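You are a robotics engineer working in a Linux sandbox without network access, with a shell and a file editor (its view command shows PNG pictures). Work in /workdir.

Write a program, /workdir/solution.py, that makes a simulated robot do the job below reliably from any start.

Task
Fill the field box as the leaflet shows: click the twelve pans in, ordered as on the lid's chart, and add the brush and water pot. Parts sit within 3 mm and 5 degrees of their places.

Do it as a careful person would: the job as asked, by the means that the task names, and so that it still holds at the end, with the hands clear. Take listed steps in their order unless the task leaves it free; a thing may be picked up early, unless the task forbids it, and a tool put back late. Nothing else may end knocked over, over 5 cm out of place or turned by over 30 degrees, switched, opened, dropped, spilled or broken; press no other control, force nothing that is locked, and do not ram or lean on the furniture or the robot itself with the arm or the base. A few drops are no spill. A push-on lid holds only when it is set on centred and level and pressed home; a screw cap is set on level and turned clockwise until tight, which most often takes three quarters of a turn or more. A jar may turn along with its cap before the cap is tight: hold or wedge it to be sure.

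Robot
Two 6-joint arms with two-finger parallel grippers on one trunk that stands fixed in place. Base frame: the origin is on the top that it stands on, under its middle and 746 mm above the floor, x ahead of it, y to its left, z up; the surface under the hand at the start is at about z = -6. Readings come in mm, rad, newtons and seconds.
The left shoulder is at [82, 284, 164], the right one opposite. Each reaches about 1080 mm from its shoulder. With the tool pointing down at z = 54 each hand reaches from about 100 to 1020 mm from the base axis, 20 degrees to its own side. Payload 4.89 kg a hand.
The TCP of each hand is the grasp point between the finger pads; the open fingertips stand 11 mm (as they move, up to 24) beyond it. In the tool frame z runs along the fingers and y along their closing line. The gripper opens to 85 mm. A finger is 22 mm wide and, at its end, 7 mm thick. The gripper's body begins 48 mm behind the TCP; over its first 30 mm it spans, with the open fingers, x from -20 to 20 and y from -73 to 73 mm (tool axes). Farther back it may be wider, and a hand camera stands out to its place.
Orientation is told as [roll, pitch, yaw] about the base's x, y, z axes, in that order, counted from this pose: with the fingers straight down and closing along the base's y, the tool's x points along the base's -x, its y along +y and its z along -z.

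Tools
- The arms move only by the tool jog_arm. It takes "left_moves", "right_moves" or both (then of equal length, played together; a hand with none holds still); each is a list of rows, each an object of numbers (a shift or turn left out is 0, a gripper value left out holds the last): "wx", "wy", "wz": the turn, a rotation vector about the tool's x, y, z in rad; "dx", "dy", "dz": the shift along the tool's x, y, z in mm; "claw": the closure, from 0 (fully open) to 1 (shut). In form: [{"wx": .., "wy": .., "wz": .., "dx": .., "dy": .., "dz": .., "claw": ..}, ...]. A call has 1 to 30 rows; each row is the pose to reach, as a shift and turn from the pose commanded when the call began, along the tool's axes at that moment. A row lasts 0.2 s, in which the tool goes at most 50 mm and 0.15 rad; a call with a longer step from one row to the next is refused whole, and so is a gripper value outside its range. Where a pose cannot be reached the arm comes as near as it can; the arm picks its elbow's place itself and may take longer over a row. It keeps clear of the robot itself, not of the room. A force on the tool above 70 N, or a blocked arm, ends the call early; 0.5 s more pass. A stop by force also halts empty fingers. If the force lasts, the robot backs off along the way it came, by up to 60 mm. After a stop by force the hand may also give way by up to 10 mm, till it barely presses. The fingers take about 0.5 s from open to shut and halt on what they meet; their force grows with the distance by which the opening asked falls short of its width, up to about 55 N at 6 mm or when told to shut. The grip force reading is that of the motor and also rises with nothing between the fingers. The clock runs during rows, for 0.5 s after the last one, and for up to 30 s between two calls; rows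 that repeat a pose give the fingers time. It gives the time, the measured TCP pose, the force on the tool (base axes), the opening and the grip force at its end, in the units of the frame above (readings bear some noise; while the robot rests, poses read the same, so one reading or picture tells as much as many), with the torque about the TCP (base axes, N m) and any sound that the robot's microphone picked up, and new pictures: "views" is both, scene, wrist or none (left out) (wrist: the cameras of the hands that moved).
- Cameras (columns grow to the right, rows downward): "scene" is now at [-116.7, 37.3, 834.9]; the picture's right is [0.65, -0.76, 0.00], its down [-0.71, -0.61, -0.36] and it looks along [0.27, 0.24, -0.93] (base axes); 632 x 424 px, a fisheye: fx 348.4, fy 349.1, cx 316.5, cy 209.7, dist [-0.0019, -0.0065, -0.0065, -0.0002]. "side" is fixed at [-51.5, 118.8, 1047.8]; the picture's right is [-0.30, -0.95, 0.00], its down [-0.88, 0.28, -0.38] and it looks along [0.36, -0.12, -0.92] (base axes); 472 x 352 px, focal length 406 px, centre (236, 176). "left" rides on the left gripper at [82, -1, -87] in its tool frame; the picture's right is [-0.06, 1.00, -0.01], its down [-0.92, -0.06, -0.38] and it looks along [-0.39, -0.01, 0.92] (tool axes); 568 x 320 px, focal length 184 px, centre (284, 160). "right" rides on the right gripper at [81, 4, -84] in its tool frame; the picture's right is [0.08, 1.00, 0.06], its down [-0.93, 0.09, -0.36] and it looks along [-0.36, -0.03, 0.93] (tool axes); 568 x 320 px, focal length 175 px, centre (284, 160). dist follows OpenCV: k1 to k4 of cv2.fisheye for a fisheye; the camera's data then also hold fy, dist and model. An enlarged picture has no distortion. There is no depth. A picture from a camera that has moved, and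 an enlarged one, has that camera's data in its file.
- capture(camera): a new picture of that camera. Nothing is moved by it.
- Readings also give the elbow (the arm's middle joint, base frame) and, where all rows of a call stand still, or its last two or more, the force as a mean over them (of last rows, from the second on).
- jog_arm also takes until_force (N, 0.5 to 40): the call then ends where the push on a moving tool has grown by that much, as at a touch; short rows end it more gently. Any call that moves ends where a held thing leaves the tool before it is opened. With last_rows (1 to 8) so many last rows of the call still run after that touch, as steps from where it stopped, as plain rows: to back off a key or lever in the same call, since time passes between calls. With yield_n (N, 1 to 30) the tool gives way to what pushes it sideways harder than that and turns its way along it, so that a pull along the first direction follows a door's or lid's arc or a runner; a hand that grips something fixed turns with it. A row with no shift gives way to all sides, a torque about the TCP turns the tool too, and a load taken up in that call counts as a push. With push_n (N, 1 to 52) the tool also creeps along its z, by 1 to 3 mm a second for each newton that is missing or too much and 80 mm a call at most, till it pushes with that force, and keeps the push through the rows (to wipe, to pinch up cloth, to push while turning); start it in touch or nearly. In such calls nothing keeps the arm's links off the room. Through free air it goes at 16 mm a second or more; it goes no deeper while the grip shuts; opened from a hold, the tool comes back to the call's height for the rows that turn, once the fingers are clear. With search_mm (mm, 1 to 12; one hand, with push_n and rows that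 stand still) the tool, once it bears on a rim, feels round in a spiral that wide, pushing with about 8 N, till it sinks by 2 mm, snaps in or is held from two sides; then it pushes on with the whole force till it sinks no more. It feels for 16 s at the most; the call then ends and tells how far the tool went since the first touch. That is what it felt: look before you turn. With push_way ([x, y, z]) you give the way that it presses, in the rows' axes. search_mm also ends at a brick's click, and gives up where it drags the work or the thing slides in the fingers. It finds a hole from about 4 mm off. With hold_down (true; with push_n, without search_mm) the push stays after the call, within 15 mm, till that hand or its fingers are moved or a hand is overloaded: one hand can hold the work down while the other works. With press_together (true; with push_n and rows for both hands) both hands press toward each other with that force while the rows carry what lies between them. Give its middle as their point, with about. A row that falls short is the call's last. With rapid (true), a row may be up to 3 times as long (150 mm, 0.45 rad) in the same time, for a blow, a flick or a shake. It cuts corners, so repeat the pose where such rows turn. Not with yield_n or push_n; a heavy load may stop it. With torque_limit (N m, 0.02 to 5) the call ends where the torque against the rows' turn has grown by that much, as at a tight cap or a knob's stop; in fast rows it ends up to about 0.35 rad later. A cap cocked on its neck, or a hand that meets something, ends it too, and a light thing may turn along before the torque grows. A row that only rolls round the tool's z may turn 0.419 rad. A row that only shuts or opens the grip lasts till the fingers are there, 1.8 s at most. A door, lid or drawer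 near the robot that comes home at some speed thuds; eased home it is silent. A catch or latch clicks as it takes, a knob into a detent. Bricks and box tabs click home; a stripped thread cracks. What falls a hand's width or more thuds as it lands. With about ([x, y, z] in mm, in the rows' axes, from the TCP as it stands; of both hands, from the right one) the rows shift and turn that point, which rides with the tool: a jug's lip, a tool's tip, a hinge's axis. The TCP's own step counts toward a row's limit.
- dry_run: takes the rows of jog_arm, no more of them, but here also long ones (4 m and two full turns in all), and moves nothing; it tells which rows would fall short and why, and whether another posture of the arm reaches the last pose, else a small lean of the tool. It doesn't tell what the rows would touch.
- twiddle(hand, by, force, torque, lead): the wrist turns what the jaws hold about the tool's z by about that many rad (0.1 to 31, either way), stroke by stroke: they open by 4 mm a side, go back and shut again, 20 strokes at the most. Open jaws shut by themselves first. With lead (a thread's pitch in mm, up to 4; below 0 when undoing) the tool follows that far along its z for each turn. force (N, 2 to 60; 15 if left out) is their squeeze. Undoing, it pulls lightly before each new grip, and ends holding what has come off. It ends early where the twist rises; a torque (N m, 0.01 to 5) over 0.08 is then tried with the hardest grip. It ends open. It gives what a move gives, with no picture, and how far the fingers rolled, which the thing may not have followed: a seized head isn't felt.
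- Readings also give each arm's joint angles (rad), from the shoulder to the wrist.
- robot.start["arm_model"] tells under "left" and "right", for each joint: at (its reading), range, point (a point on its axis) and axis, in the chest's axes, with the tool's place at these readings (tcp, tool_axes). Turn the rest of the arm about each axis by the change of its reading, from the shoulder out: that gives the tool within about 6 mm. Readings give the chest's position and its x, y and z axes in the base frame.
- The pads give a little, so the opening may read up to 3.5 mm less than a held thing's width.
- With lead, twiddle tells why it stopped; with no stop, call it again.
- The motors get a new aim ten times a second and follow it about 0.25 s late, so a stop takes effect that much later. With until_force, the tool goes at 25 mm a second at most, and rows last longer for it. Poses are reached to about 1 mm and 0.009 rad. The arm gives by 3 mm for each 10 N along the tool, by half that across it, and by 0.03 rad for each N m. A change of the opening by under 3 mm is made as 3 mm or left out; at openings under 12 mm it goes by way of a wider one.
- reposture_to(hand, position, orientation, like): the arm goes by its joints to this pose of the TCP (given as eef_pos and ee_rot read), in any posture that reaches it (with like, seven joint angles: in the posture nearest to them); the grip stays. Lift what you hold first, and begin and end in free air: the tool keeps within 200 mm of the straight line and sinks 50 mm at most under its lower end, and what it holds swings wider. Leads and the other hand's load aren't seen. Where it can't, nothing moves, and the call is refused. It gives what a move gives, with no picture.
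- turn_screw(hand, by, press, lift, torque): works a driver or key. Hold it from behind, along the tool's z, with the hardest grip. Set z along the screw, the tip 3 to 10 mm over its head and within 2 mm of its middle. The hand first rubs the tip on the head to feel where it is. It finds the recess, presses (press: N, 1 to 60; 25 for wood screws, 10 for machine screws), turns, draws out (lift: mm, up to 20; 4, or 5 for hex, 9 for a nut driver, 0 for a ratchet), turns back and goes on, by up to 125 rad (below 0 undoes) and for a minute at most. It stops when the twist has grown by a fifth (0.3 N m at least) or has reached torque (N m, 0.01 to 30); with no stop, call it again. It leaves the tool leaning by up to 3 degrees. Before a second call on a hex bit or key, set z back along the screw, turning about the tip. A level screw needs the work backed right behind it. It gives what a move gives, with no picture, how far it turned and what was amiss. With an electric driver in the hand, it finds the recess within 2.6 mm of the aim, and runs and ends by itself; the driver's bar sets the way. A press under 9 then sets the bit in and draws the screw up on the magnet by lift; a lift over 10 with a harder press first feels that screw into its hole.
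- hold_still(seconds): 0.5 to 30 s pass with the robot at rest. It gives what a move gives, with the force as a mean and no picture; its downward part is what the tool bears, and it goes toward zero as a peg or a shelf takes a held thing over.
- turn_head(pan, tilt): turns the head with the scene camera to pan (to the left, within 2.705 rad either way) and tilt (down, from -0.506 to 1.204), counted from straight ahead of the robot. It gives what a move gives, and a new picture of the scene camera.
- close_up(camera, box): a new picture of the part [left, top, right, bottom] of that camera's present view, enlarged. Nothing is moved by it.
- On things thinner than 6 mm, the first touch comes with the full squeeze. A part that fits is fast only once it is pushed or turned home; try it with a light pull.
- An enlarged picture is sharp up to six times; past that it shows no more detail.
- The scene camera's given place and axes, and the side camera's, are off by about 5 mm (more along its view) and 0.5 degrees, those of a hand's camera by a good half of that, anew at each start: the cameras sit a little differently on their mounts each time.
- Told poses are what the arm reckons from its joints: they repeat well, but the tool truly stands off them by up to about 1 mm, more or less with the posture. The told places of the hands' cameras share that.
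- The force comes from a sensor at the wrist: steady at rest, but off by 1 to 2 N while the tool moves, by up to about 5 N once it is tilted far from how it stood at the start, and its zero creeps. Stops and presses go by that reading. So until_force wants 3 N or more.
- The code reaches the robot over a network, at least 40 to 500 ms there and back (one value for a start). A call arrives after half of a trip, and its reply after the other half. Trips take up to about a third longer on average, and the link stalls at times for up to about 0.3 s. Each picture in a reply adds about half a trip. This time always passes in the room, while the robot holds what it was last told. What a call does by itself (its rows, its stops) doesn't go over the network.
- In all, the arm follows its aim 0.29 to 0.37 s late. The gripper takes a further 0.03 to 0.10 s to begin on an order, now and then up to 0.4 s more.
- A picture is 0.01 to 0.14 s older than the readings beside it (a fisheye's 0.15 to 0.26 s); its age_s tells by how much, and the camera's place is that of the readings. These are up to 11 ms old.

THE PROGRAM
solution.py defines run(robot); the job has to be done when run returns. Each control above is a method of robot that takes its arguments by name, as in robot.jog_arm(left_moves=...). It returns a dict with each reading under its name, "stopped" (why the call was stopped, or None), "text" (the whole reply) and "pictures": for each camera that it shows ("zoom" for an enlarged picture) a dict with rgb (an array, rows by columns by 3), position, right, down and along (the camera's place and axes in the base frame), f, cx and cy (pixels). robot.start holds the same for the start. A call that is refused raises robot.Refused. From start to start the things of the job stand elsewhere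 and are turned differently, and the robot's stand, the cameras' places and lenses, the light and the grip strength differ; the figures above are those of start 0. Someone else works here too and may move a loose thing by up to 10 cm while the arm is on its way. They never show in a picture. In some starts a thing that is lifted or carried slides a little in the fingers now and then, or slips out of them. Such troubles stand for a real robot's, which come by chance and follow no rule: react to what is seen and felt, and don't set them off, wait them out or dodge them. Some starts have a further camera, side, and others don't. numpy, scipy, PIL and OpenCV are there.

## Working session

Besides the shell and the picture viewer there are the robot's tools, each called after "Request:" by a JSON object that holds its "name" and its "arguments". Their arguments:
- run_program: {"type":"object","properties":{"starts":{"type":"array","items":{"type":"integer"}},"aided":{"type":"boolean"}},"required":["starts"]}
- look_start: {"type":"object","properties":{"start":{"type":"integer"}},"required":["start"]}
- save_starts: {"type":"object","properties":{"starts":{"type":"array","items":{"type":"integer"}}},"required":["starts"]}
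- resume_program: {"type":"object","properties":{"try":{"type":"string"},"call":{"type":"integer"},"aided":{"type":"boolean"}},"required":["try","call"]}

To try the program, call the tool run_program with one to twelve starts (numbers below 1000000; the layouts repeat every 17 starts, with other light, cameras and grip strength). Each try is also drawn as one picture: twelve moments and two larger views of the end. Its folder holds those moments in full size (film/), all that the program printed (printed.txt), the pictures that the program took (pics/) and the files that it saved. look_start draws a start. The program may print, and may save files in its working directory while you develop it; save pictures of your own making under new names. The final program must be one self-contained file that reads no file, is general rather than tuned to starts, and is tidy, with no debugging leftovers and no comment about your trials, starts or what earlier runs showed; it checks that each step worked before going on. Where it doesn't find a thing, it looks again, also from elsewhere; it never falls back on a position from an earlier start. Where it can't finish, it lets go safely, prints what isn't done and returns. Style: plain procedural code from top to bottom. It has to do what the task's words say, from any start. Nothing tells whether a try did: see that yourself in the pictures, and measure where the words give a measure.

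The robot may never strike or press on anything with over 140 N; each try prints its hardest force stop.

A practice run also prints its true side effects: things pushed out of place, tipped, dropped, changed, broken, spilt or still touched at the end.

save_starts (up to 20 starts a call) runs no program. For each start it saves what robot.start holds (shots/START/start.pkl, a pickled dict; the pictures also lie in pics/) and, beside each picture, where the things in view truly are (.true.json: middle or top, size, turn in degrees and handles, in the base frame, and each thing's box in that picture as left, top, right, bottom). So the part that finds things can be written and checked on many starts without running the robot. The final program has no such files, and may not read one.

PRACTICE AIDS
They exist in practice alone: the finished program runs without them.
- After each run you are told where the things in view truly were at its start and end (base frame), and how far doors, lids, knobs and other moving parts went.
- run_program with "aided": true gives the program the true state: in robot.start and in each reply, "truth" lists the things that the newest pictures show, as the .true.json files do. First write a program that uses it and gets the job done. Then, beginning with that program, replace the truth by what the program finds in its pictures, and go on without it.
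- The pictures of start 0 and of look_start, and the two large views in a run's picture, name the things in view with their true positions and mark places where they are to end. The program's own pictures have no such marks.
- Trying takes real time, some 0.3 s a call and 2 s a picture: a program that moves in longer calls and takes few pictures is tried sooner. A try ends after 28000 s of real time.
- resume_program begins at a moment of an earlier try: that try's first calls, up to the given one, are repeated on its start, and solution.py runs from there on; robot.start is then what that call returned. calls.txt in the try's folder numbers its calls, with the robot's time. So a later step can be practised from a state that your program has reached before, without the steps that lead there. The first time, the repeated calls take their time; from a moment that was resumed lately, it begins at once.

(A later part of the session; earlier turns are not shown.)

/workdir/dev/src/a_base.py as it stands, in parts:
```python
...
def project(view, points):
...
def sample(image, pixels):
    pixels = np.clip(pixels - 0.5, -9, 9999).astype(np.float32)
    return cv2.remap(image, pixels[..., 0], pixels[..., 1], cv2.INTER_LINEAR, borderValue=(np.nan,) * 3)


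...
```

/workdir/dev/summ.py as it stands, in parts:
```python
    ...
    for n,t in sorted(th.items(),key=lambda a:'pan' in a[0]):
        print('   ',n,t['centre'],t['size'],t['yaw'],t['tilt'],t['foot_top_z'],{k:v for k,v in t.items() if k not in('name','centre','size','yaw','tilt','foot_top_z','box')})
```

Request:
{"name": "run_program", "arguments": {"starts": [2,3,4,5,6,7,8,9,10,11,12,13], "aided": true}}

```text
start 2: the program ran to its end; ended at 100 s after 71 calls; force stops 0; side effects: none; picture: runs/010_start2/film.png
truly, at the start (base frame, mm): field box middle [299.0, -109.0, 5.0], turned -90.0 degrees; travel brush middle [331.0, 266.0, 14.0], turned 145.0 degrees; steel water pot middle [71.0, -109.0, 12.0], turned -59.0 degrees; primrose paint pan middle [471.0, -218.0, 1.0], turned -1.0 degrees; marigold paint pan middle [372.0, 165.0, 6.0], turned 79.0 degrees; vermilion paint pan middle [355.0, -292.0, 7.0], turned 12.0 degrees; magenta paint pan middle [303.0, -267.0, 7.0], turned 42.0 degrees; violet paint pan middle [124.0, -48.0, 1.0], turned -88.0 degrees; cobalt paint pan middle [226.0, -433.0, 7.0], turned -8.0 degrees; turquoise paint pan middle [331.0, 308.0, 1.0], turned -63.0 degrees; leaf green paint pan middle [388.0, 102.0, 6.0], turned -37.0 degrees; buff paint pan middle [327.0, -355.0, 7.0], turned 3.0 degrees; sepia paint pan middle [470.0, 51.0, 1.0], turned 74.0 degrees; slate paint pan middle [367.0, -334.0, 7.0], turned 38.0 degrees; lamp black paint pan middle [160.0, 80.0, 1.0], turned -119.0 degrees; field box leaflet middle [623.0, -77.0, 128.0], turned -85.0 degrees
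truly, at the end (base frame, mm): field box middle [299.0, -109.0, 5.0], turned -90.0 degrees; travel brush middle [331.0, 266.0, 14.0], turned 145.0 degrees; steel water pot middle [71.0, -109.0, 12.0], turned -59.0 degrees; primrose paint pan middle [471.0, -218.0, 1.0], turned -1.0 degrees; marigold paint pan middle [372.0, 165.0, 6.0], turned 79.0 degrees; vermilion paint pan middle [355.0, -292.0, 7.0], turned 12.0 degrees; magenta paint pan middle [303.0, -267.0, 7.0], turned 42.0 degrees; violet paint pan middle [124.0, -48.0, 1.0], turned -88.0 degrees; cobalt paint pan middle [226.0, -433.0, 7.0], turned -8.0 degrees; turquoise paint pan middle [331.0, 308.0, 1.0], turned -63.0 degrees; leaf green paint pan middle [388.0, 102.0, 6.0], turned -37.0 degrees; buff paint pan middle [327.0, -355.0, 7.0], turned 3.0 degrees; sepia paint pan middle [470.0, 51.0, 1.0], turned 74.0 degrees; slate paint pan middle [367.0, -334.0, 7.0], turned 38.0 degrees; lamp black paint pan middle [160.0, 80.0, 1.0], turned -119.0 degrees; water pot tray middle [300.0, -348.0, 3.0], turned -88.0 degrees
truly, parts that move: field box lid turns from 0 (shut) to 180 (open) degrees: 180 at the start, 180 to 180 on the way, 180 at the end
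FAILED left [ 3.40000000e+02  4.30000000e+02  3.30000000e+02  0.00000000e+00
  0.00000000e+00 -2.22044605e-16] stopped in row 14 (left hand): the arm was blocked (forearm on something outside); the commanded pose is now the measured one
FAILED left [ 3.40000000e+02  4.30000000e+02  3.30000000e+02  0.00000000e+00
  0.00000000e+00 -2.22044605e-16] stopped in row 19 (left hand): the arm was blocked (forearm on something outside); the commanded pose is now the measured one

start 3: the program ran to its end; ended at 84 s after 73 calls; force stops 0; side effects: none; picture: runs/010_start3/film.png
truly, at the start (base frame, mm): field box middle [220.0, 65.0, 6.0], turned -97.0 degrees; travel brush middle [156.0, 273.0, 16.0], turned -23.0 degrees; steel water pot middle [147.0, -198.0, 20.0], turned -97.0 degrees; primrose paint pan middle [375.0, -79.0, 1.0], turned 7.0 degrees; marigold paint pan middle [235.0, -171.0, 7.0], turned 21.0 degrees; vermilion paint pan middle [299.0, -98.0, 7.0], turned 98.0 degrees; magenta paint pan middle [278.0, 278.0, 8.0], turned 56.0 degrees; violet paint pan middle [334.0, 246.0, 8.0], turned -104.0 degrees; cobalt paint pan middle [220.0, -101.0, 7.0], turned 4.0 degrees; turquoise paint pan middle [45.0, 98.0, 1.0], turned 91.0 degrees; leaf green paint pan middle [296.0, -180.0, 7.0], turned 164.0 degrees; buff paint pan middle [375.0, -137.0, 1.0], turned -43.0 degrees; sepia paint pan middle [431.0, 234.0, 1.0], turned -39.0 degrees; slate paint pan middle [339.0, 286.0, 8.0], turned -65.0 degrees; lamp black paint pan middle [260.0, 470.0, 1.0], turned -124.0 degrees; field box leaflet middle [552.0, 34.0, 128.0], turned -101.0 degrees
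truly, at the end (base frame, mm): field box middle [220.0, 65.0, 6.0], turned -97.0 degrees; travel brush middle [156.0, 273.0, 16.0], turned -23.0 degrees; steel water pot middle [147.0, -198.0, 20.0], turned -97.0 degrees; primrose paint pan middle [375.0, -79.0, 1.0], turned 7.0 degrees; marigold paint pan middle [235.0, -171.0, 7.0], turned 21.0 degrees; vermilion paint pan middle [299.0, -98.0, 7.0], turned 98.0 degrees; magenta paint pan middle [278.0, 278.0, 8.0], turned 56.0 degrees; violet paint pan middle [334.0, 246.0, 8.0], turned -104.0 degrees; cobalt paint pan middle [220.0, -101.0, 7.0], turned 4.0 degrees; turquoise paint pan middle [45.0, 98.0, 1.0], turned 91.0 degrees; leaf green paint pan middle [296.0, -180.0, 7.0], turned 164.0 degrees; buff paint pan middle [375.0, -137.0, 1.0], turned -43.0 degrees; sepia paint pan middle [431.0, 234.0, 1.0], turned -39.0 degrees; slate paint pan middle [339.0, 286.0, 8.0], turned -65.0 degrees; lamp black paint pan middle [260.0, 470.0, 1.0], turned -124.0 degrees; pan tray middle [268.0, 314.0, 5.0], turned -99.0 degrees
truly, parts that move: field box lid turns from 0 (shut) to 180 (open) degrees: 180 at the start, 180 to 180 on the way, 180 at the end
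no reach left [156. 273. 100.   0.   0.   0.]
no reach left [156.  273.  130.    0.    0.    1.2]

start 4: the program ran to its end; ended at 115 s after 73 calls; force stops 0; side effects: none; picture: runs/010_start4/film.png
truly, at the start (base frame, mm): field box middle [289.0, -83.0, 10.0], turned -77.0 degrees; travel brush middle [217.0, 316.0, 18.0], turned -148.0 degrees; steel water pot middle [162.0, -149.0, 17.0], turned 163.0 degrees; primrose paint pan middle [462.0, -155.0, 5.0], turned 80.0 degrees; marigold paint pan middle [376.0, -363.0, 10.0], turned 21.0 degrees; vermilion paint pan middle [388.0, -320.0, 10.0], turned -97.0 degrees; magenta paint pan middle [318.0, -289.0, 10.0], turned -23.0 degrees; violet paint pan middle [112.0, 11.0, 5.0], turned 165.0 degrees; cobalt paint pan middle [386.0, -249.0, 10.0], turned 93.0 degrees; turquoise paint pan middle [280.0, -263.0, 10.0], turned 10.0 degrees; leaf green paint pan middle [319.0, 142.0, 11.0], turned 10.0 degrees; buff paint pan middle [223.0, 248.0, 11.0], turned -53.0 degrees; sepia paint pan middle [94.0, 84.0, 5.0], turned -38.0 degrees; slate paint pan middle [184.0, 134.0, 11.0], turned -80.0 degrees; lamp black paint pan middle [279.0, 172.0, 11.0], turned 91.0 degrees; field box leaflet middle [600.0, -58.0, 132.0], turned -84.0 degrees
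truly, at the end (base frame, mm): field box middle [289.0, -83.0, 10.0], turned -77.0 degrees; travel brush middle [217.0, 316.0, 18.0], turned -148.0 degrees; steel water pot middle [124.0, -78.0, 17.0], turned 163.0 degrees; primrose paint pan middle [462.0, -155.0, 5.0], turned 80.0 degrees; marigold paint pan middle [376.0, -363.0, 10.0], turned 21.0 degrees; vermilion paint pan middle [388.0, -320.0, 10.0], turned -97.0 degrees; magenta paint pan middle [318.0, -289.0, 10.0], turned -23.0 degrees; violet paint pan middle [112.0, 11.0, 5.0], turned 165.0 degrees; cobalt paint pan middle [386.0, -249.0, 10.0], turned 93.0 degrees; turquoise paint pan middle [280.0, -263.0, 10.0], turned 10.0 degrees; leaf green paint pan middle [319.0, 142.0, 11.0], turned 10.0 degrees; buff paint pan middle [223.0, 248.0, 11.0], turned -53.0 degrees; sepia paint pan middle [94.0, 84.0, 5.0], turned -38.0 degrees; slate paint pan middle [184.0, 134.0, 11.0], turned -80.0 degrees; lamp black paint pan middle [279.0, 172.0, 11.0], turned 91.0 degrees; water pot tray middle [320.0, -318.0, 5.0], turned -84.0 degrees
truly, parts that move: field box lid turns from 0 (shut) to 180 (open) degrees: 180 at the start, 180 to 180 on the way, 180 at the end
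no reach left [217. 316. 100.   0.   0.   0.]
no reach left [217.  316.  130.    0.    0.    1.2]

start 5: the program ran to its end; ended at 92 s after 75 calls; force stops 0; side effects: none; picture: runs/010_start5/film.png
truly, at the start (base frame, mm): field box middle [247.0, 109.0, 2.0], turned -86.0 degrees; travel brush middle [155.0, 326.0, 10.0], turned -3.0 degrees; steel water pot middle [322.0, -317.0, 10.0], turned -136.0 degrees; primrose paint pan middle [358.0, -139.0, 4.0], turned 58.0 degrees; marigold paint pan middle [301.0, -81.0, 4.0], turned -98.0 degrees; vermilion paint pan middle [289.0, -168.0, 4.0], turned 92.0 degrees; magenta paint pan middle [274.0, 382.0, 4.0], turned 141.0 degrees; violet paint pan middle [261.0, 516.0, -3.0], turned -37.0 degrees; cobalt paint pan middle [330.0, 321.0, 4.0], turned -73.0 degrees; turquoise paint pan middle [76.0, 95.0, -3.0], turned -55.0 degrees; leaf green paint pan middle [237.0, -81.0, 4.0], turned 57.0 degrees; buff paint pan middle [446.0, -90.0, -3.0], turned 9.0 degrees; sepia paint pan middle [113.0, 149.0, -3.0], turned -24.0 degrees; slate paint pan middle [354.0, -51.0, 4.0], turned -63.0 degrees; lamp black paint pan middle [97.0, 240.0, -3.0], turned 117.0 degrees; field box leaflet middle [575.0, 125.0, 125.0], turned -81.0 degrees
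truly, at the end (base frame, mm): field box middle [247.0, 109.0, 2.0], turned -86.0 degrees; steel water pot middle [322.0, -317.0, 10.0], turned -136.0 degrees; primrose paint pan middle [358.0, -139.0, 4.0], turned 58.0 degrees; marigold paint pan middle [301.0, -81.0, 4.0], turned -98.0 degrees; vermilion paint pan middle [289.0, -168.0, 4.0], turned 92.0 degrees; magenta paint pan middle [274.0, 382.0, 4.0], turned 141.0 degrees; violet paint pan middle [261.0, 516.0, -3.0], turned -37.0 degrees; cobalt paint pan middle [330.0, 321.0, 4.0], turned -73.0 degrees; turquoise paint pan middle [76.0, 95.0, -3.0], turned -55.0 degrees; leaf green paint pan middle [237.0, -81.0, 4.0], turned 57.0 degrees; buff paint pan middle [446.0, -90.0, -3.0], turned 9.0 degrees; sepia paint pan middle [113.0, 149.0, -3.0], turned -24.0 degrees; slate paint pan middle [354.0, -51.0, 4.0], turned -63.0 degrees; lamp black paint pan middle [97.0, 240.0, -3.0], turned 117.0 degrees; pan tray middle [255.0, 366.0, 1.0], turned -88.0 degrees; sample pan tin middle [250.0, -678.0, 1.0], turned -7.0 degrees
truly, parts that move: field box lid turns from 0 (shut) to 180 (open) degrees: 180 at the start, 180 to 180 on the way, 180 at the end
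no reach left [155. 326. 100.   0.   0.  -0.]
no reach left [195. 326. 140.   0.   0.   0.]
no reach left [155.  326.  130.    0.    0.    1.2]
no reach left [195.  326.  170.    0.    0.    1.2]

start 6: the program ran to its end; ended at 110 s after 72 calls; force stops 0; side effects: none; picture: runs/010_start6/film.png
truly, at the start (base frame, mm): field box middle [307.0, 14.0, 3.0], turned -92.0 degrees; travel brush middle [263.0, 369.0, 12.0], turned 68.0 degrees; steel water pot middle [530.0, -242.0, 10.0], turned -130.0 degrees; primrose paint pan middle [413.0, -82.0, -2.0], turned 88.0 degrees; marigold paint pan middle [371.0, -161.0, 5.0], turned -136.0 degrees; vermilion paint pan middle [350.0, 216.0, 4.0], turned 33.0 degrees; magenta paint pan middle [329.0, -183.0, 5.0], turned -6.0 degrees; violet paint pan middle [461.0, 163.0, -2.0], turned -135.0 degrees; cobalt paint pan middle [384.0, -229.0, 5.0], turned 77.0 degrees; turquoise paint pan middle [448.0, 252.0, -2.0], turned 145.0 degrees; leaf green paint pan middle [288.0, 185.0, 4.0], turned 172.0 degrees; buff paint pan middle [328.0, -408.0, -2.0], turned -10.0 degrees; sepia paint pan middle [116.0, 12.0, -2.0], turned 106.0 degrees; slate paint pan middle [290.0, 235.0, 4.0], turned -171.0 degrees; lamp black paint pan middle [293.0, -261.0, 5.0], turned 166.0 degrees; field box leaflet middle [624.0, 67.0, 126.0], turned -83.0 degrees
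truly, at the end (base frame, mm): field box middle [307.0, 14.0, 3.0], turned -92.0 degrees; travel brush middle [263.0, 369.0, 12.0], turned 68.0 degrees; steel water pot middle [530.0, -242.0, 10.0], turned -130.0 degrees; primrose paint pan middle [413.0, -82.0, -2.0], turned 88.0 degrees; marigold paint pan middle [371.0, -161.0, 5.0], turned -136.0 degrees; vermilion paint pan middle [350.0, 216.0, 4.0], turned 33.0 degrees; magenta paint pan middle [329.0, -183.0, 5.0], turned -6.0 degrees; violet paint pan middle [461.0, 163.0, -2.0], turned -135.0 degrees; cobalt paint pan middle [384.0, -229.0, 5.0], turned 77.0 degrees; turquoise paint pan middle [448.0, 252.0, -2.0], turned 145.0 degrees; leaf green paint pan middle [288.0, 185.0, 4.0], turned 172.0 degrees; buff paint pan middle [328.0, -408.0, -2.0], turned -10.0 degrees; sepia paint pan middle [116.0, 12.0, -2.0], turned 106.0 degrees; slate paint pan middle [290.0, 235.0, 4.0], turned -171.0 degrees; lamp black paint pan middle [293.0, -261.0, 5.0], turned 166.0 degrees; pan tray middle [280.0, 265.0, 2.0], turned -83.0 degrees
truly, parts that move: field box lid turns from 0 (shut) to 180 (open) degrees: 180 at the start, 180 to 180 on the way, 180 at the end
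no reach left [263. 369. 100.   0.   0.   0.]

start 7: the program ran to its end; ended at 84 s after 71 calls; force stops 0; side effects: none; picture: runs/010_start7/film.png
truly, at the start (base frame, mm): field box middle [302.0, -45.0, 8.0], turned -74.0 degrees; travel brush middle [277.0, 311.0, 16.0], turned 172.0 degrees; steel water pot middle [551.0, -313.0, 14.0], turned -158.0 degrees; primrose paint pan middle [88.0, -125.0, 3.0], turned 99.0 degrees; marigold paint pan middle [335.0, -221.0, 9.0], turned 62.0 degrees; vermilion paint pan middle [259.0, 222.0, 9.0], turned 9.0 degrees; magenta paint pan middle [351.0, 224.0, 9.0], turned -66.0 degrees; violet paint pan middle [172.0, 41.0, 3.0], turned 168.0 degrees; cobalt paint pan middle [394.0, -216.0, 9.0], turned 9.0 degrees; turquoise paint pan middle [460.0, 196.0, 3.0], turned 175.0 degrees; leaf green paint pan middle [323.0, -328.0, 9.0], turned 69.0 degrees; buff paint pan middle [490.0, -171.0, 3.0], turned 175.0 degrees; sepia paint pan middle [353.0, 144.0, 9.0], turned -98.0 degrees; slate paint pan middle [411.0, -298.0, 9.0], turned 6.0 degrees; lamp black paint pan middle [466.0, 137.0, 3.0], turned -167.0 degrees; field box leaflet middle [621.0, -14.0, 131.0], turned -85.0 degrees
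truly, at the end (base frame, mm): field box middle [302.0, -45.0, 8.0], turned -74.0 degrees; travel brush middle [277.0, 311.0, 16.0], turned 172.0 degrees; steel water pot middle [577.0, -366.0, 14.0], turned -158.0 degrees; primrose paint pan middle [88.0, -125.0, 3.0], turned 99.0 degrees; marigold paint pan middle [335.0, -221.0, 9.0], turned 62.0 degrees; vermilion paint pan middle [259.0, 222.0, 9.0], turned 9.0 degrees; magenta paint pan middle [351.0, 224.0, 9.0], turned -66.0 degrees; violet paint pan middle [172.0, 41.0, 3.0], turned 168.0 degrees; cobalt paint pan middle [394.0, -216.0, 9.0], turned 9.0 degrees; turquoise paint pan middle [460.0, 196.0, 3.0], turned 175.0 degrees; leaf green paint pan middle [323.0, -328.0, 9.0], turned 69.0 degrees; buff paint pan middle [490.0, -171.0, 3.0], turned 175.0 degrees; sepia paint pan middle [353.0, 144.0, 9.0], turned -98.0 degrees; slate paint pan middle [411.0, -298.0, 9.0], turned 6.0 degrees; lamp black paint pan middle [466.0, 137.0, 3.0], turned -167.0 degrees; water pot tray middle [345.0, -290.0, 5.0], turned -82.0 degrees
truly, parts that move: field box lid turns from 0 (shut) to 180 (open) degrees: 180 at the start, 180 to 180 on the way, 180 at the end

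start 8: the program ran to its end; ended at 87 s after 72 calls; force stops 0; side effects: none; picture: runs/010_start8/film.png
truly, at the start (base frame, mm): field box middle [333.0, 42.0, 4.0], turned -95.0 degrees; travel brush middle [194.0, 259.0, 7.0], turned 14.0 degrees; steel water pot middle [349.0, -285.0, 17.0], turned -123.0 degrees; primrose paint pan middle [468.0, -181.0, -1.0], turned -70.0 degrees; marigold paint pan middle [391.0, -175.0, 5.0], turned -56.0 degrees; vermilion paint pan middle [288.0, 322.0, 5.0], turned -31.0 degrees; magenta paint pan middle [369.0, -233.0, 5.0], turned 54.0 degrees; violet paint pan middle [275.0, 475.0, -1.0], turned 157.0 degrees; cobalt paint pan middle [407.0, 235.0, 5.0], turned -95.0 degrees; turquoise paint pan middle [318.0, -220.0, 5.0], turned 83.0 degrees; leaf green paint pan middle [361.0, 245.0, 5.0], turned -111.0 degrees; buff paint pan middle [142.0, -8.0, -1.0], turned -4.0 degrees; sepia paint pan middle [328.0, -159.0, 5.0], turned -120.0 degrees; slate paint pan middle [342.0, 339.0, 5.0], turned -82.0 degrees; lamp black paint pan middle [453.0, 470.0, -1.0], turned -4.0 degrees; field box leaflet middle [657.0, 6.0, 126.0], turned -93.0 degrees
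truly, at the end (base frame, mm): field box middle [333.0, 42.0, 4.0], turned -95.0 degrees; travel brush middle [194.0, 259.0, 7.0], turned 14.0 degrees; steel water pot middle [349.0, -285.0, 17.0], turned -123.0 degrees; primrose paint pan middle [468.0, -181.0, -1.0], turned -70.0 degrees; marigold paint pan middle [391.0, -175.0, 5.0], turned -56.0 degrees; vermilion paint pan middle [288.0, 322.0, 5.0], turned -31.0 degrees; magenta paint pan middle [369.0, -233.0, 5.0], turned 54.0 degrees; violet paint pan middle [275.0, 475.0, -1.0], turned 157.0 degrees; cobalt paint pan middle [407.0, 235.0, 5.0], turned -95.0 degrees; turquoise paint pan middle [318.0, -220.0, 5.0], turned 83.0 degrees; leaf green paint pan middle [361.0, 245.0, 5.0], turned -111.0 degrees; buff paint pan middle [142.0, -8.0, -1.0], turned -4.0 degrees; sepia paint pan middle [328.0, -159.0, 5.0], turned -120.0 degrees; slate paint pan middle [342.0, 339.0, 5.0], turned -82.0 degrees; lamp black paint pan middle [453.0, 470.0, -1.0], turned -4.0 degrees; pan tray middle [360.0, 292.0, 3.0], turned -97.0 degrees
truly, parts that move: field box lid turns from 0 (shut) to 180 (open) degrees: 180 at the start, 180 to 180 on the way, 180 at the end
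no reach left [194. 259. 100.   0.   0.   0.]

start 9: the program ran to its end; ended at 107 s after 72 calls; force stops 0; side effects: none; picture: runs/010_start9/film.png
truly, at the start (base frame, mm): field box middle [286.0, -93.0, 3.0], turned -92.0 degrees; travel brush middle [376.0, 295.0, -1.0], turned -37.0 degrees; steel water pot middle [62.0, -62.0, 10.0], turned 83.0 degrees; primrose paint pan middle [448.0, -242.0, -1.0], turned -156.0 degrees; marigold paint pan middle [351.0, -279.0, 5.0], turned 30.0 degrees; vermilion paint pan middle [380.0, 93.0, 4.0], turned 166.0 degrees; magenta paint pan middle [297.0, -266.0, 5.0], turned -54.0 degrees; violet paint pan middle [280.0, 210.0, 4.0], turned 76.0 degrees; cobalt paint pan middle [315.0, -363.0, 5.0], turned 87.0 degrees; turquoise paint pan middle [465.0, 44.0, -1.0], turned 173.0 degrees; leaf green paint pan middle [353.0, 190.0, 4.0], turned 37.0 degrees; buff paint pan middle [551.0, -312.0, -1.0], turned -17.0 degrees; sepia paint pan middle [226.0, 332.0, -1.0], turned 165.0 degrees; slate paint pan middle [339.0, -326.0, 5.0], turned 130.0 degrees; lamp black paint pan middle [131.0, 59.0, -1.0], turned 20.0 degrees; field box leaflet middle [608.0, -65.0, 127.0], turned -93.0 degrees
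truly, at the end (base frame, mm): field box middle [286.0, -93.0, 3.0], turned -92.0 degrees; travel brush middle [376.0, 295.0, -1.0], turned -37.0 degrees; steel water pot middle [62.0, -62.0, 10.0], turned 83.0 degrees; primrose paint pan middle [448.0, -242.0, -1.0], turned -156.0 degrees; marigold paint pan middle [351.0, -279.0, 5.0], turned 30.0 degrees; vermilion paint pan middle [380.0, 93.0, 4.0], turned 166.0 degrees; magenta paint pan middle [297.0, -266.0, 5.0], turned -54.0 degrees; violet paint pan middle [280.0, 210.0, 4.0], turned 76.0 degrees; cobalt paint pan middle [315.0, -363.0, 5.0], turned 87.0 degrees; turquoise paint pan middle [465.0, 44.0, -1.0], turned 173.0 degrees; leaf green paint pan middle [353.0, 190.0, 4.0], turned 37.0 degrees; buff paint pan middle [551.0, -312.0, -1.0], turned -17.0 degrees; sepia paint pan middle [226.0, 332.0, -1.0], turned 165.0 degrees; slate paint pan middle [339.0, -326.0, 5.0], turned 130.0 degrees; lamp black paint pan middle [131.0, 59.0, -1.0], turned 20.0 degrees; water pot tray middle [291.0, -324.0, 1.0], turned -96.0 degrees
truly, parts that move: field box lid turns from 0 (shut) to 180 (open) degrees: 180 at the start, 180 to 180 on the way, 180 at the end
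no reach right [ 62.  -62.  130.    0.    0.   -1.2]

start 10: the program ran to its end; ended at 82 s after 71 calls; force stops 0; side effects: none; picture: runs/010_start10/film.png
truly, at the start (base frame, mm): field box middle [309.0, -81.0, 8.0], turned -93.0 degrees; travel brush middle [337.0, 345.0, 4.0], turned -4.0 degrees; steel water pot middle [473.0, -326.0, 15.0], turned 110.0 degrees; primrose paint pan middle [264.0, -391.0, 9.0], turned -120.0 degrees; marigold paint pan middle [299.0, -284.0, 9.0], turned -82.0 degrees; vermilion paint pan middle [256.0, 255.0, 9.0], turned -72.0 degrees; magenta paint pan middle [349.0, 157.0, 9.0], turned 39.0 degrees; violet paint pan middle [461.0, 68.0, 3.0], turned 167.0 degrees; cobalt paint pan middle [326.0, -327.0, 9.0], turned -97.0 degrees; turquoise paint pan middle [226.0, 337.0, 3.0], turned -7.0 degrees; leaf green paint pan middle [396.0, 92.0, 9.0], turned 170.0 degrees; buff paint pan middle [437.0, -167.0, 3.0], turned 13.0 degrees; sepia paint pan middle [216.0, -364.0, 9.0], turned -56.0 degrees; slate paint pan middle [335.0, -259.0, 9.0], turned -69.0 degrees; lamp black paint pan middle [122.0, -20.0, 3.0], turned -146.0 degrees; field box leaflet middle [642.0, -111.0, 131.0], turned -97.0 degrees
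truly, at the end (base frame, mm): field box middle [309.0, -81.0, 8.0], turned -93.0 degrees; travel brush middle [337.0, 345.0, 4.0], turned -4.0 degrees; steel water pot middle [473.0, -326.0, 15.0], turned 110.0 degrees; primrose paint pan middle [264.0, -391.0, 9.0], turned -120.0 degrees; marigold paint pan middle [299.0, -284.0, 9.0], turned -82.0 degrees; vermilion paint pan middle [256.0, 255.0, 9.0], turned -72.0 degrees; magenta paint pan middle [349.0, 157.0, 9.0], turned 39.0 degrees; violet paint pan middle [461.0, 68.0, 3.0], turned 167.0 degrees; cobalt paint pan middle [326.0, -327.0, 9.0], turned -97.0 degrees; turquoise paint pan middle [226.0, 337.0, 3.0], turned -7.0 degrees; leaf green paint pan middle [396.0, 92.0, 9.0], turned 170.0 degrees; buff paint pan middle [437.0, -167.0, 3.0], turned 13.0 degrees; sepia paint pan middle [216.0, -364.0, 9.0], turned -56.0 degrees; slate paint pan middle [335.0, -259.0, 9.0], turned -69.0 degrees; lamp black paint pan middle [122.0, -20.0, 3.0], turned -146.0 degrees; water pot tray middle [277.0, -338.0, 5.0], turned -87.0 degrees
truly, parts that move: field box lid turns from 0 (shut) to 180 (open) degrees: 180 at the start, 180 to 180 on the way, 180 at the end

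start 11: the program ran to its end; ended at 88 s after 71 calls; force stops 0; side effects: none; picture: runs/010_start11/film.png
truly, at the start (base frame, mm): field box middle [296.0, -84.0, 1.0], turned -88.0 degrees; travel brush middle [280.0, 295.0, -3.0], turned 178.0 degrees; steel water pot middle [42.0, -159.0, 8.0], turned -167.0 degrees; primrose paint pan middle [345.0, -501.0, -4.0], turned 97.0 degrees; marigold paint pan middle [279.0, 147.0, 2.0], turned 1.0 degrees; vermilion paint pan middle [392.0, -286.0, 2.0], turned 156.0 degrees; magenta paint pan middle [384.0, -338.0, 2.0], turned 28.0 degrees; violet paint pan middle [291.0, -313.0, 2.0], turned -1.0 degrees; cobalt paint pan middle [347.0, -271.0, 2.0], turned 65.0 degrees; turquoise paint pan middle [212.0, 187.0, 2.0], turned 159.0 degrees; leaf green paint pan middle [342.0, 112.0, 2.0], turned 135.0 degrees; buff paint pan middle [440.0, -182.0, -4.0], turned 84.0 degrees; sepia paint pan middle [171.0, -181.0, -4.0], turned 90.0 degrees; slate paint pan middle [360.0, 213.0, 2.0], turned -107.0 degrees; lamp black paint pan middle [457.0, 81.0, -4.0], turned -170.0 degrees; field box leaflet middle [594.0, -100.0, 123.0], turned -93.0 degrees
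truly, at the end (base frame, mm): field box middle [296.0, -84.0, 1.0], turned -88.0 degrees; travel brush middle [280.0, 295.0, -3.0], turned 178.0 degrees; steel water pot middle [42.0, -159.0, 8.0], turned -167.0 degrees; primrose paint pan middle [345.0, -501.0, -4.0], turned 97.0 degrees; marigold paint pan middle [279.0, 147.0, 2.0], turned 1.0 degrees; vermilion paint pan middle [392.0, -286.0, 2.0], turned 156.0 degrees; magenta paint pan middle [384.0, -338.0, 2.0], turned 28.0 degrees; violet paint pan middle [291.0, -313.0, 2.0], turned -1.0 degrees; cobalt paint pan middle [347.0, -271.0, 2.0], turned 65.0 degrees; turquoise paint pan middle [212.0, 187.0, 2.0], turned 159.0 degrees; leaf green paint pan middle [342.0, 112.0, 2.0], turned 135.0 degrees; buff paint pan middle [440.0, -182.0, -4.0], turned 84.0 degrees; sepia paint pan middle [171.0, -181.0, -4.0], turned 90.0 degrees; slate paint pan middle [360.0, 213.0, 2.0], turned -107.0 degrees; lamp black paint pan middle [457.0, 81.0, -4.0], turned -170.0 degrees; water pot tray middle [306.0, -337.0, -3.0], turned -109.0 degrees
truly, parts that move: field box lid turns from 0 (shut) to 180 (open) degrees: 180 at the start, 180 to 180 on the way, 180 at the end

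start 12: the program ran to its end; ended at 98 s after 71 calls; force stops 0; side effects: none; picture: runs/010_start12/film.png
truly, at the start (base frame, mm): field box middle [252.0, -36.0, 1.0], turned -82.0 degrees; travel brush middle [334.0, 266.0, 6.0], turned 71.0 degrees; steel water pot middle [277.0, -453.0, 7.0], turned -7.0 degrees; primrose paint pan middle [172.0, -261.0, -4.0], turned -145.0 degrees; marigold paint pan middle [334.0, 170.0, 2.0], turned 55.0 degrees; vermilion paint pan middle [298.0, -203.0, 3.0], turned 124.0 degrees; magenta paint pan middle [328.0, -244.0, 3.0], turned -48.0 degrees; violet paint pan middle [59.0, 82.0, -4.0], turned 36.0 degrees; cobalt paint pan middle [276.0, 210.0, 2.0], turned -85.0 degrees; turquoise paint pan middle [112.0, 61.0, -4.0], turned -23.0 degrees; leaf green paint pan middle [387.0, -280.0, 3.0], turned 27.0 degrees; buff paint pan middle [396.0, -124.0, -4.0], turned -93.0 degrees; sepia paint pan middle [270.0, 382.0, -4.0], turned 93.0 degrees; slate paint pan middle [388.0, -215.0, 3.0], turned -169.0 degrees; lamp black paint pan middle [426.0, 201.0, -4.0], turned 96.0 degrees; field box leaflet middle [593.0, -23.0, 124.0], turned -87.0 degrees
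truly, at the end (base frame, mm): field box middle [252.0, -36.0, 1.0], turned -82.0 degrees; travel brush middle [334.0, 266.0, 6.0], turned 71.0 degrees; steel water pot middle [277.0, -453.0, 7.0], turned -7.0 degrees; primrose paint pan middle [172.0, -261.0, -4.0], turned -145.0 degrees; marigold paint pan middle [334.0, 170.0, 2.0], turned 55.0 degrees; vermilion paint pan middle [298.0, -203.0, 3.0], turned 124.0 degrees; magenta paint pan middle [328.0, -244.0, 3.0], turned -48.0 degrees; violet paint pan middle [59.0, 82.0, -4.0], turned 36.0 degrees; cobalt paint pan middle [276.0, 210.0, 2.0], turned -85.0 degrees; turquoise paint pan middle [112.0, 61.0, -4.0], turned -23.0 degrees; leaf green paint pan middle [387.0, -280.0, 3.0], turned 27.0 degrees; buff paint pan middle [396.0, -124.0, -4.0], turned -93.0 degrees; sepia paint pan middle [270.0, 382.0, -4.0], turned 93.0 degrees; slate paint pan middle [388.0, -215.0, 3.0], turned -169.0 degrees; lamp black paint pan middle [426.0, 201.0, -4.0], turned 96.0 degrees; water pot tray middle [322.0, -268.0, -2.0], turned -88.0 degrees
truly, parts that move: field box lid turns from 0 (shut) to 180 (open) degrees: 180 at the start, 180 to 180 on the way, 180 at the end

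start 13: the program ran to its end; ended at 83 s after 73 calls; force stops 0; side effects: none; picture: runs/010_start13/film.png
truly, at the start (base frame, mm): field box middle [243.0, -18.0, 9.0], turned -91.0 degrees; travel brush middle [289.0, 414.0, 10.0], turned 65.0 degrees; steel water pot middle [212.0, -320.0, 21.0], turned -75.0 degrees; primrose paint pan middle [482.0, -286.0, 4.0], turned 21.0 degrees; marigold paint pan middle [308.0, 255.0, 10.0], turned -26.0 degrees; vermilion paint pan middle [402.0, -275.0, 10.0], turned -160.0 degrees; magenta paint pan middle [240.0, 296.0, 10.0], turned 147.0 degrees; violet paint pan middle [224.0, 168.0, 10.0], turned -92.0 degrees; cobalt paint pan middle [299.0, 167.0, 10.0], turned -90.0 degrees; turquoise paint pan middle [270.0, -273.0, 10.0], turned -139.0 degrees; leaf green paint pan middle [285.0, -213.0, 10.0], turned -176.0 degrees; buff paint pan middle [360.0, -124.0, 4.0], turned -152.0 degrees; sepia paint pan middle [113.0, 142.0, 4.0], turned 155.0 degrees; slate paint pan middle [367.0, -206.0, 10.0], turned 70.0 degrees; lamp black paint pan middle [343.0, 185.0, 10.0], turned 62.0 degrees; field box leaflet middle [567.0, -31.0, 132.0], turned -93.0 degrees
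truly, at the end (base frame, mm): field box middle [243.0, -18.0, 9.0], turned -91.0 degrees; travel brush middle [289.0, 414.0, 10.0], turned 65.0 degrees; steel water pot middle [212.0, -320.0, 21.0], turned -75.0 degrees; primrose paint pan middle [482.0, -286.0, 4.0], turned 21.0 degrees; marigold paint pan middle [308.0, 255.0, 10.0], turned -26.0 degrees; vermilion paint pan middle [402.0, -275.0, 10.0], turned -160.0 degrees; magenta paint pan middle [240.0, 296.0, 10.0], turned 147.0 degrees; violet paint pan middle [224.0, 168.0, 10.0], turned -92.0 degrees; cobalt paint pan middle [299.0, 167.0, 10.0], turned -90.0 degrees; turquoise paint pan middle [270.0, -273.0, 10.0], turned -139.0 degrees; leaf green paint pan middle [285.0, -213.0, 10.0], turned -176.0 degrees; buff paint pan middle [360.0, -124.0, 4.0], turned -152.0 degrees; sepia paint pan middle [113.0, 142.0, 4.0], turned 155.0 degrees; slate paint pan middle [367.0, -206.0, 10.0], turned 70.0 degrees; lamp black paint pan middle [343.0, 185.0, 10.0], turned 62.0 degrees; water pot tray middle [307.0, -286.0, 5.0], turned -92.0 degrees
truly, parts that move: field box lid turns from 0 (shut) to 180 (open) degrees: 180 at the start, 180 to 180 on the way, 180 at the end
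no reach right [ 212. -320.  100.    0.    0.    0.]
no reach right [ 212.  -320.   130.     0.     0.    -1.2]
```

```bash
cd /workdir; cat > dev/data.py <<'E'
import pickle,glob,re,numpy as np,sys,cv2
np.set_printoptions(suppress=True,linewidth=200,precision=2)
for f in sorted(glob.glob('/workdir/dev/src/*.py')): exec(compile(open(f).read(),f,'exec'))
def sets(only=None):
    fs=sorted(glob.glob('/workdir/runs/*/D.pkl'),key=lambda f:int(re.search(r'start(\d+)',f)[1]))
    for f in fs:
        n=int(re.search(r'start(\d+)',f)[1])
        if only and n not in only: continue
        P=pickle.load(open(f,'rb'))['pics']
        for v in P.values(): v.rgb=v.rgb.astype(np.float32)
        yield n,P
def save(name,ims,cols):
    H=max(i.shape[0] for i in ims);W=max(i.shape[1] for i in ims);rows=-(-len(ims)//cols)
    M=np.zeros((rows*H,cols*W,3),np.uint8)
    for k,i in enumerate(ims):
        i=np.clip(np.nan_to_num(i),0,255).astype(np.uint8)
        M[k//cols*H:k//cols*H+i.shape[0],k%cols*W:k%cols*W+i.shape[1]]=i if i.ndim==3 else i[...,None]
    cv2.imwrite('/workdir/dev/'+name,M[...,::-1])
E
cat > dev/t.py <<'E'
from data import *
ims=[]
for n,P in sets():
    X,Y=np.meshgrid(np.arange(750,-100,-3.),np.arange(750,-700,-3.),indexing='ij')
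    z=P['s150_150'].truth['field box']['foot_top_z'][0]
    G=np.stack([X,Y,X*0+z],-1); M=np.full(G.shape,np.nan,np.float32)
    for k,v in P.items():
        if k[0]=='s':
            o=sample(cv2.blur(v.rgb,(3,3)),project(v,G)); M=np.where(np.isnan(o),M,o)
    M=np.nan_to_num(M)
    for y in(500,600,700): cv2.line(M,(int((750-y)/3),0),(int((750-y)/3),300),(255,255,0))
    cv2.putText(M,str(n),(440,20),0,.6,(255,255,0)); ims.append(M)
save('a.png',ims,4)
E
cd dev; python t.py
```

```text
(no output)
```

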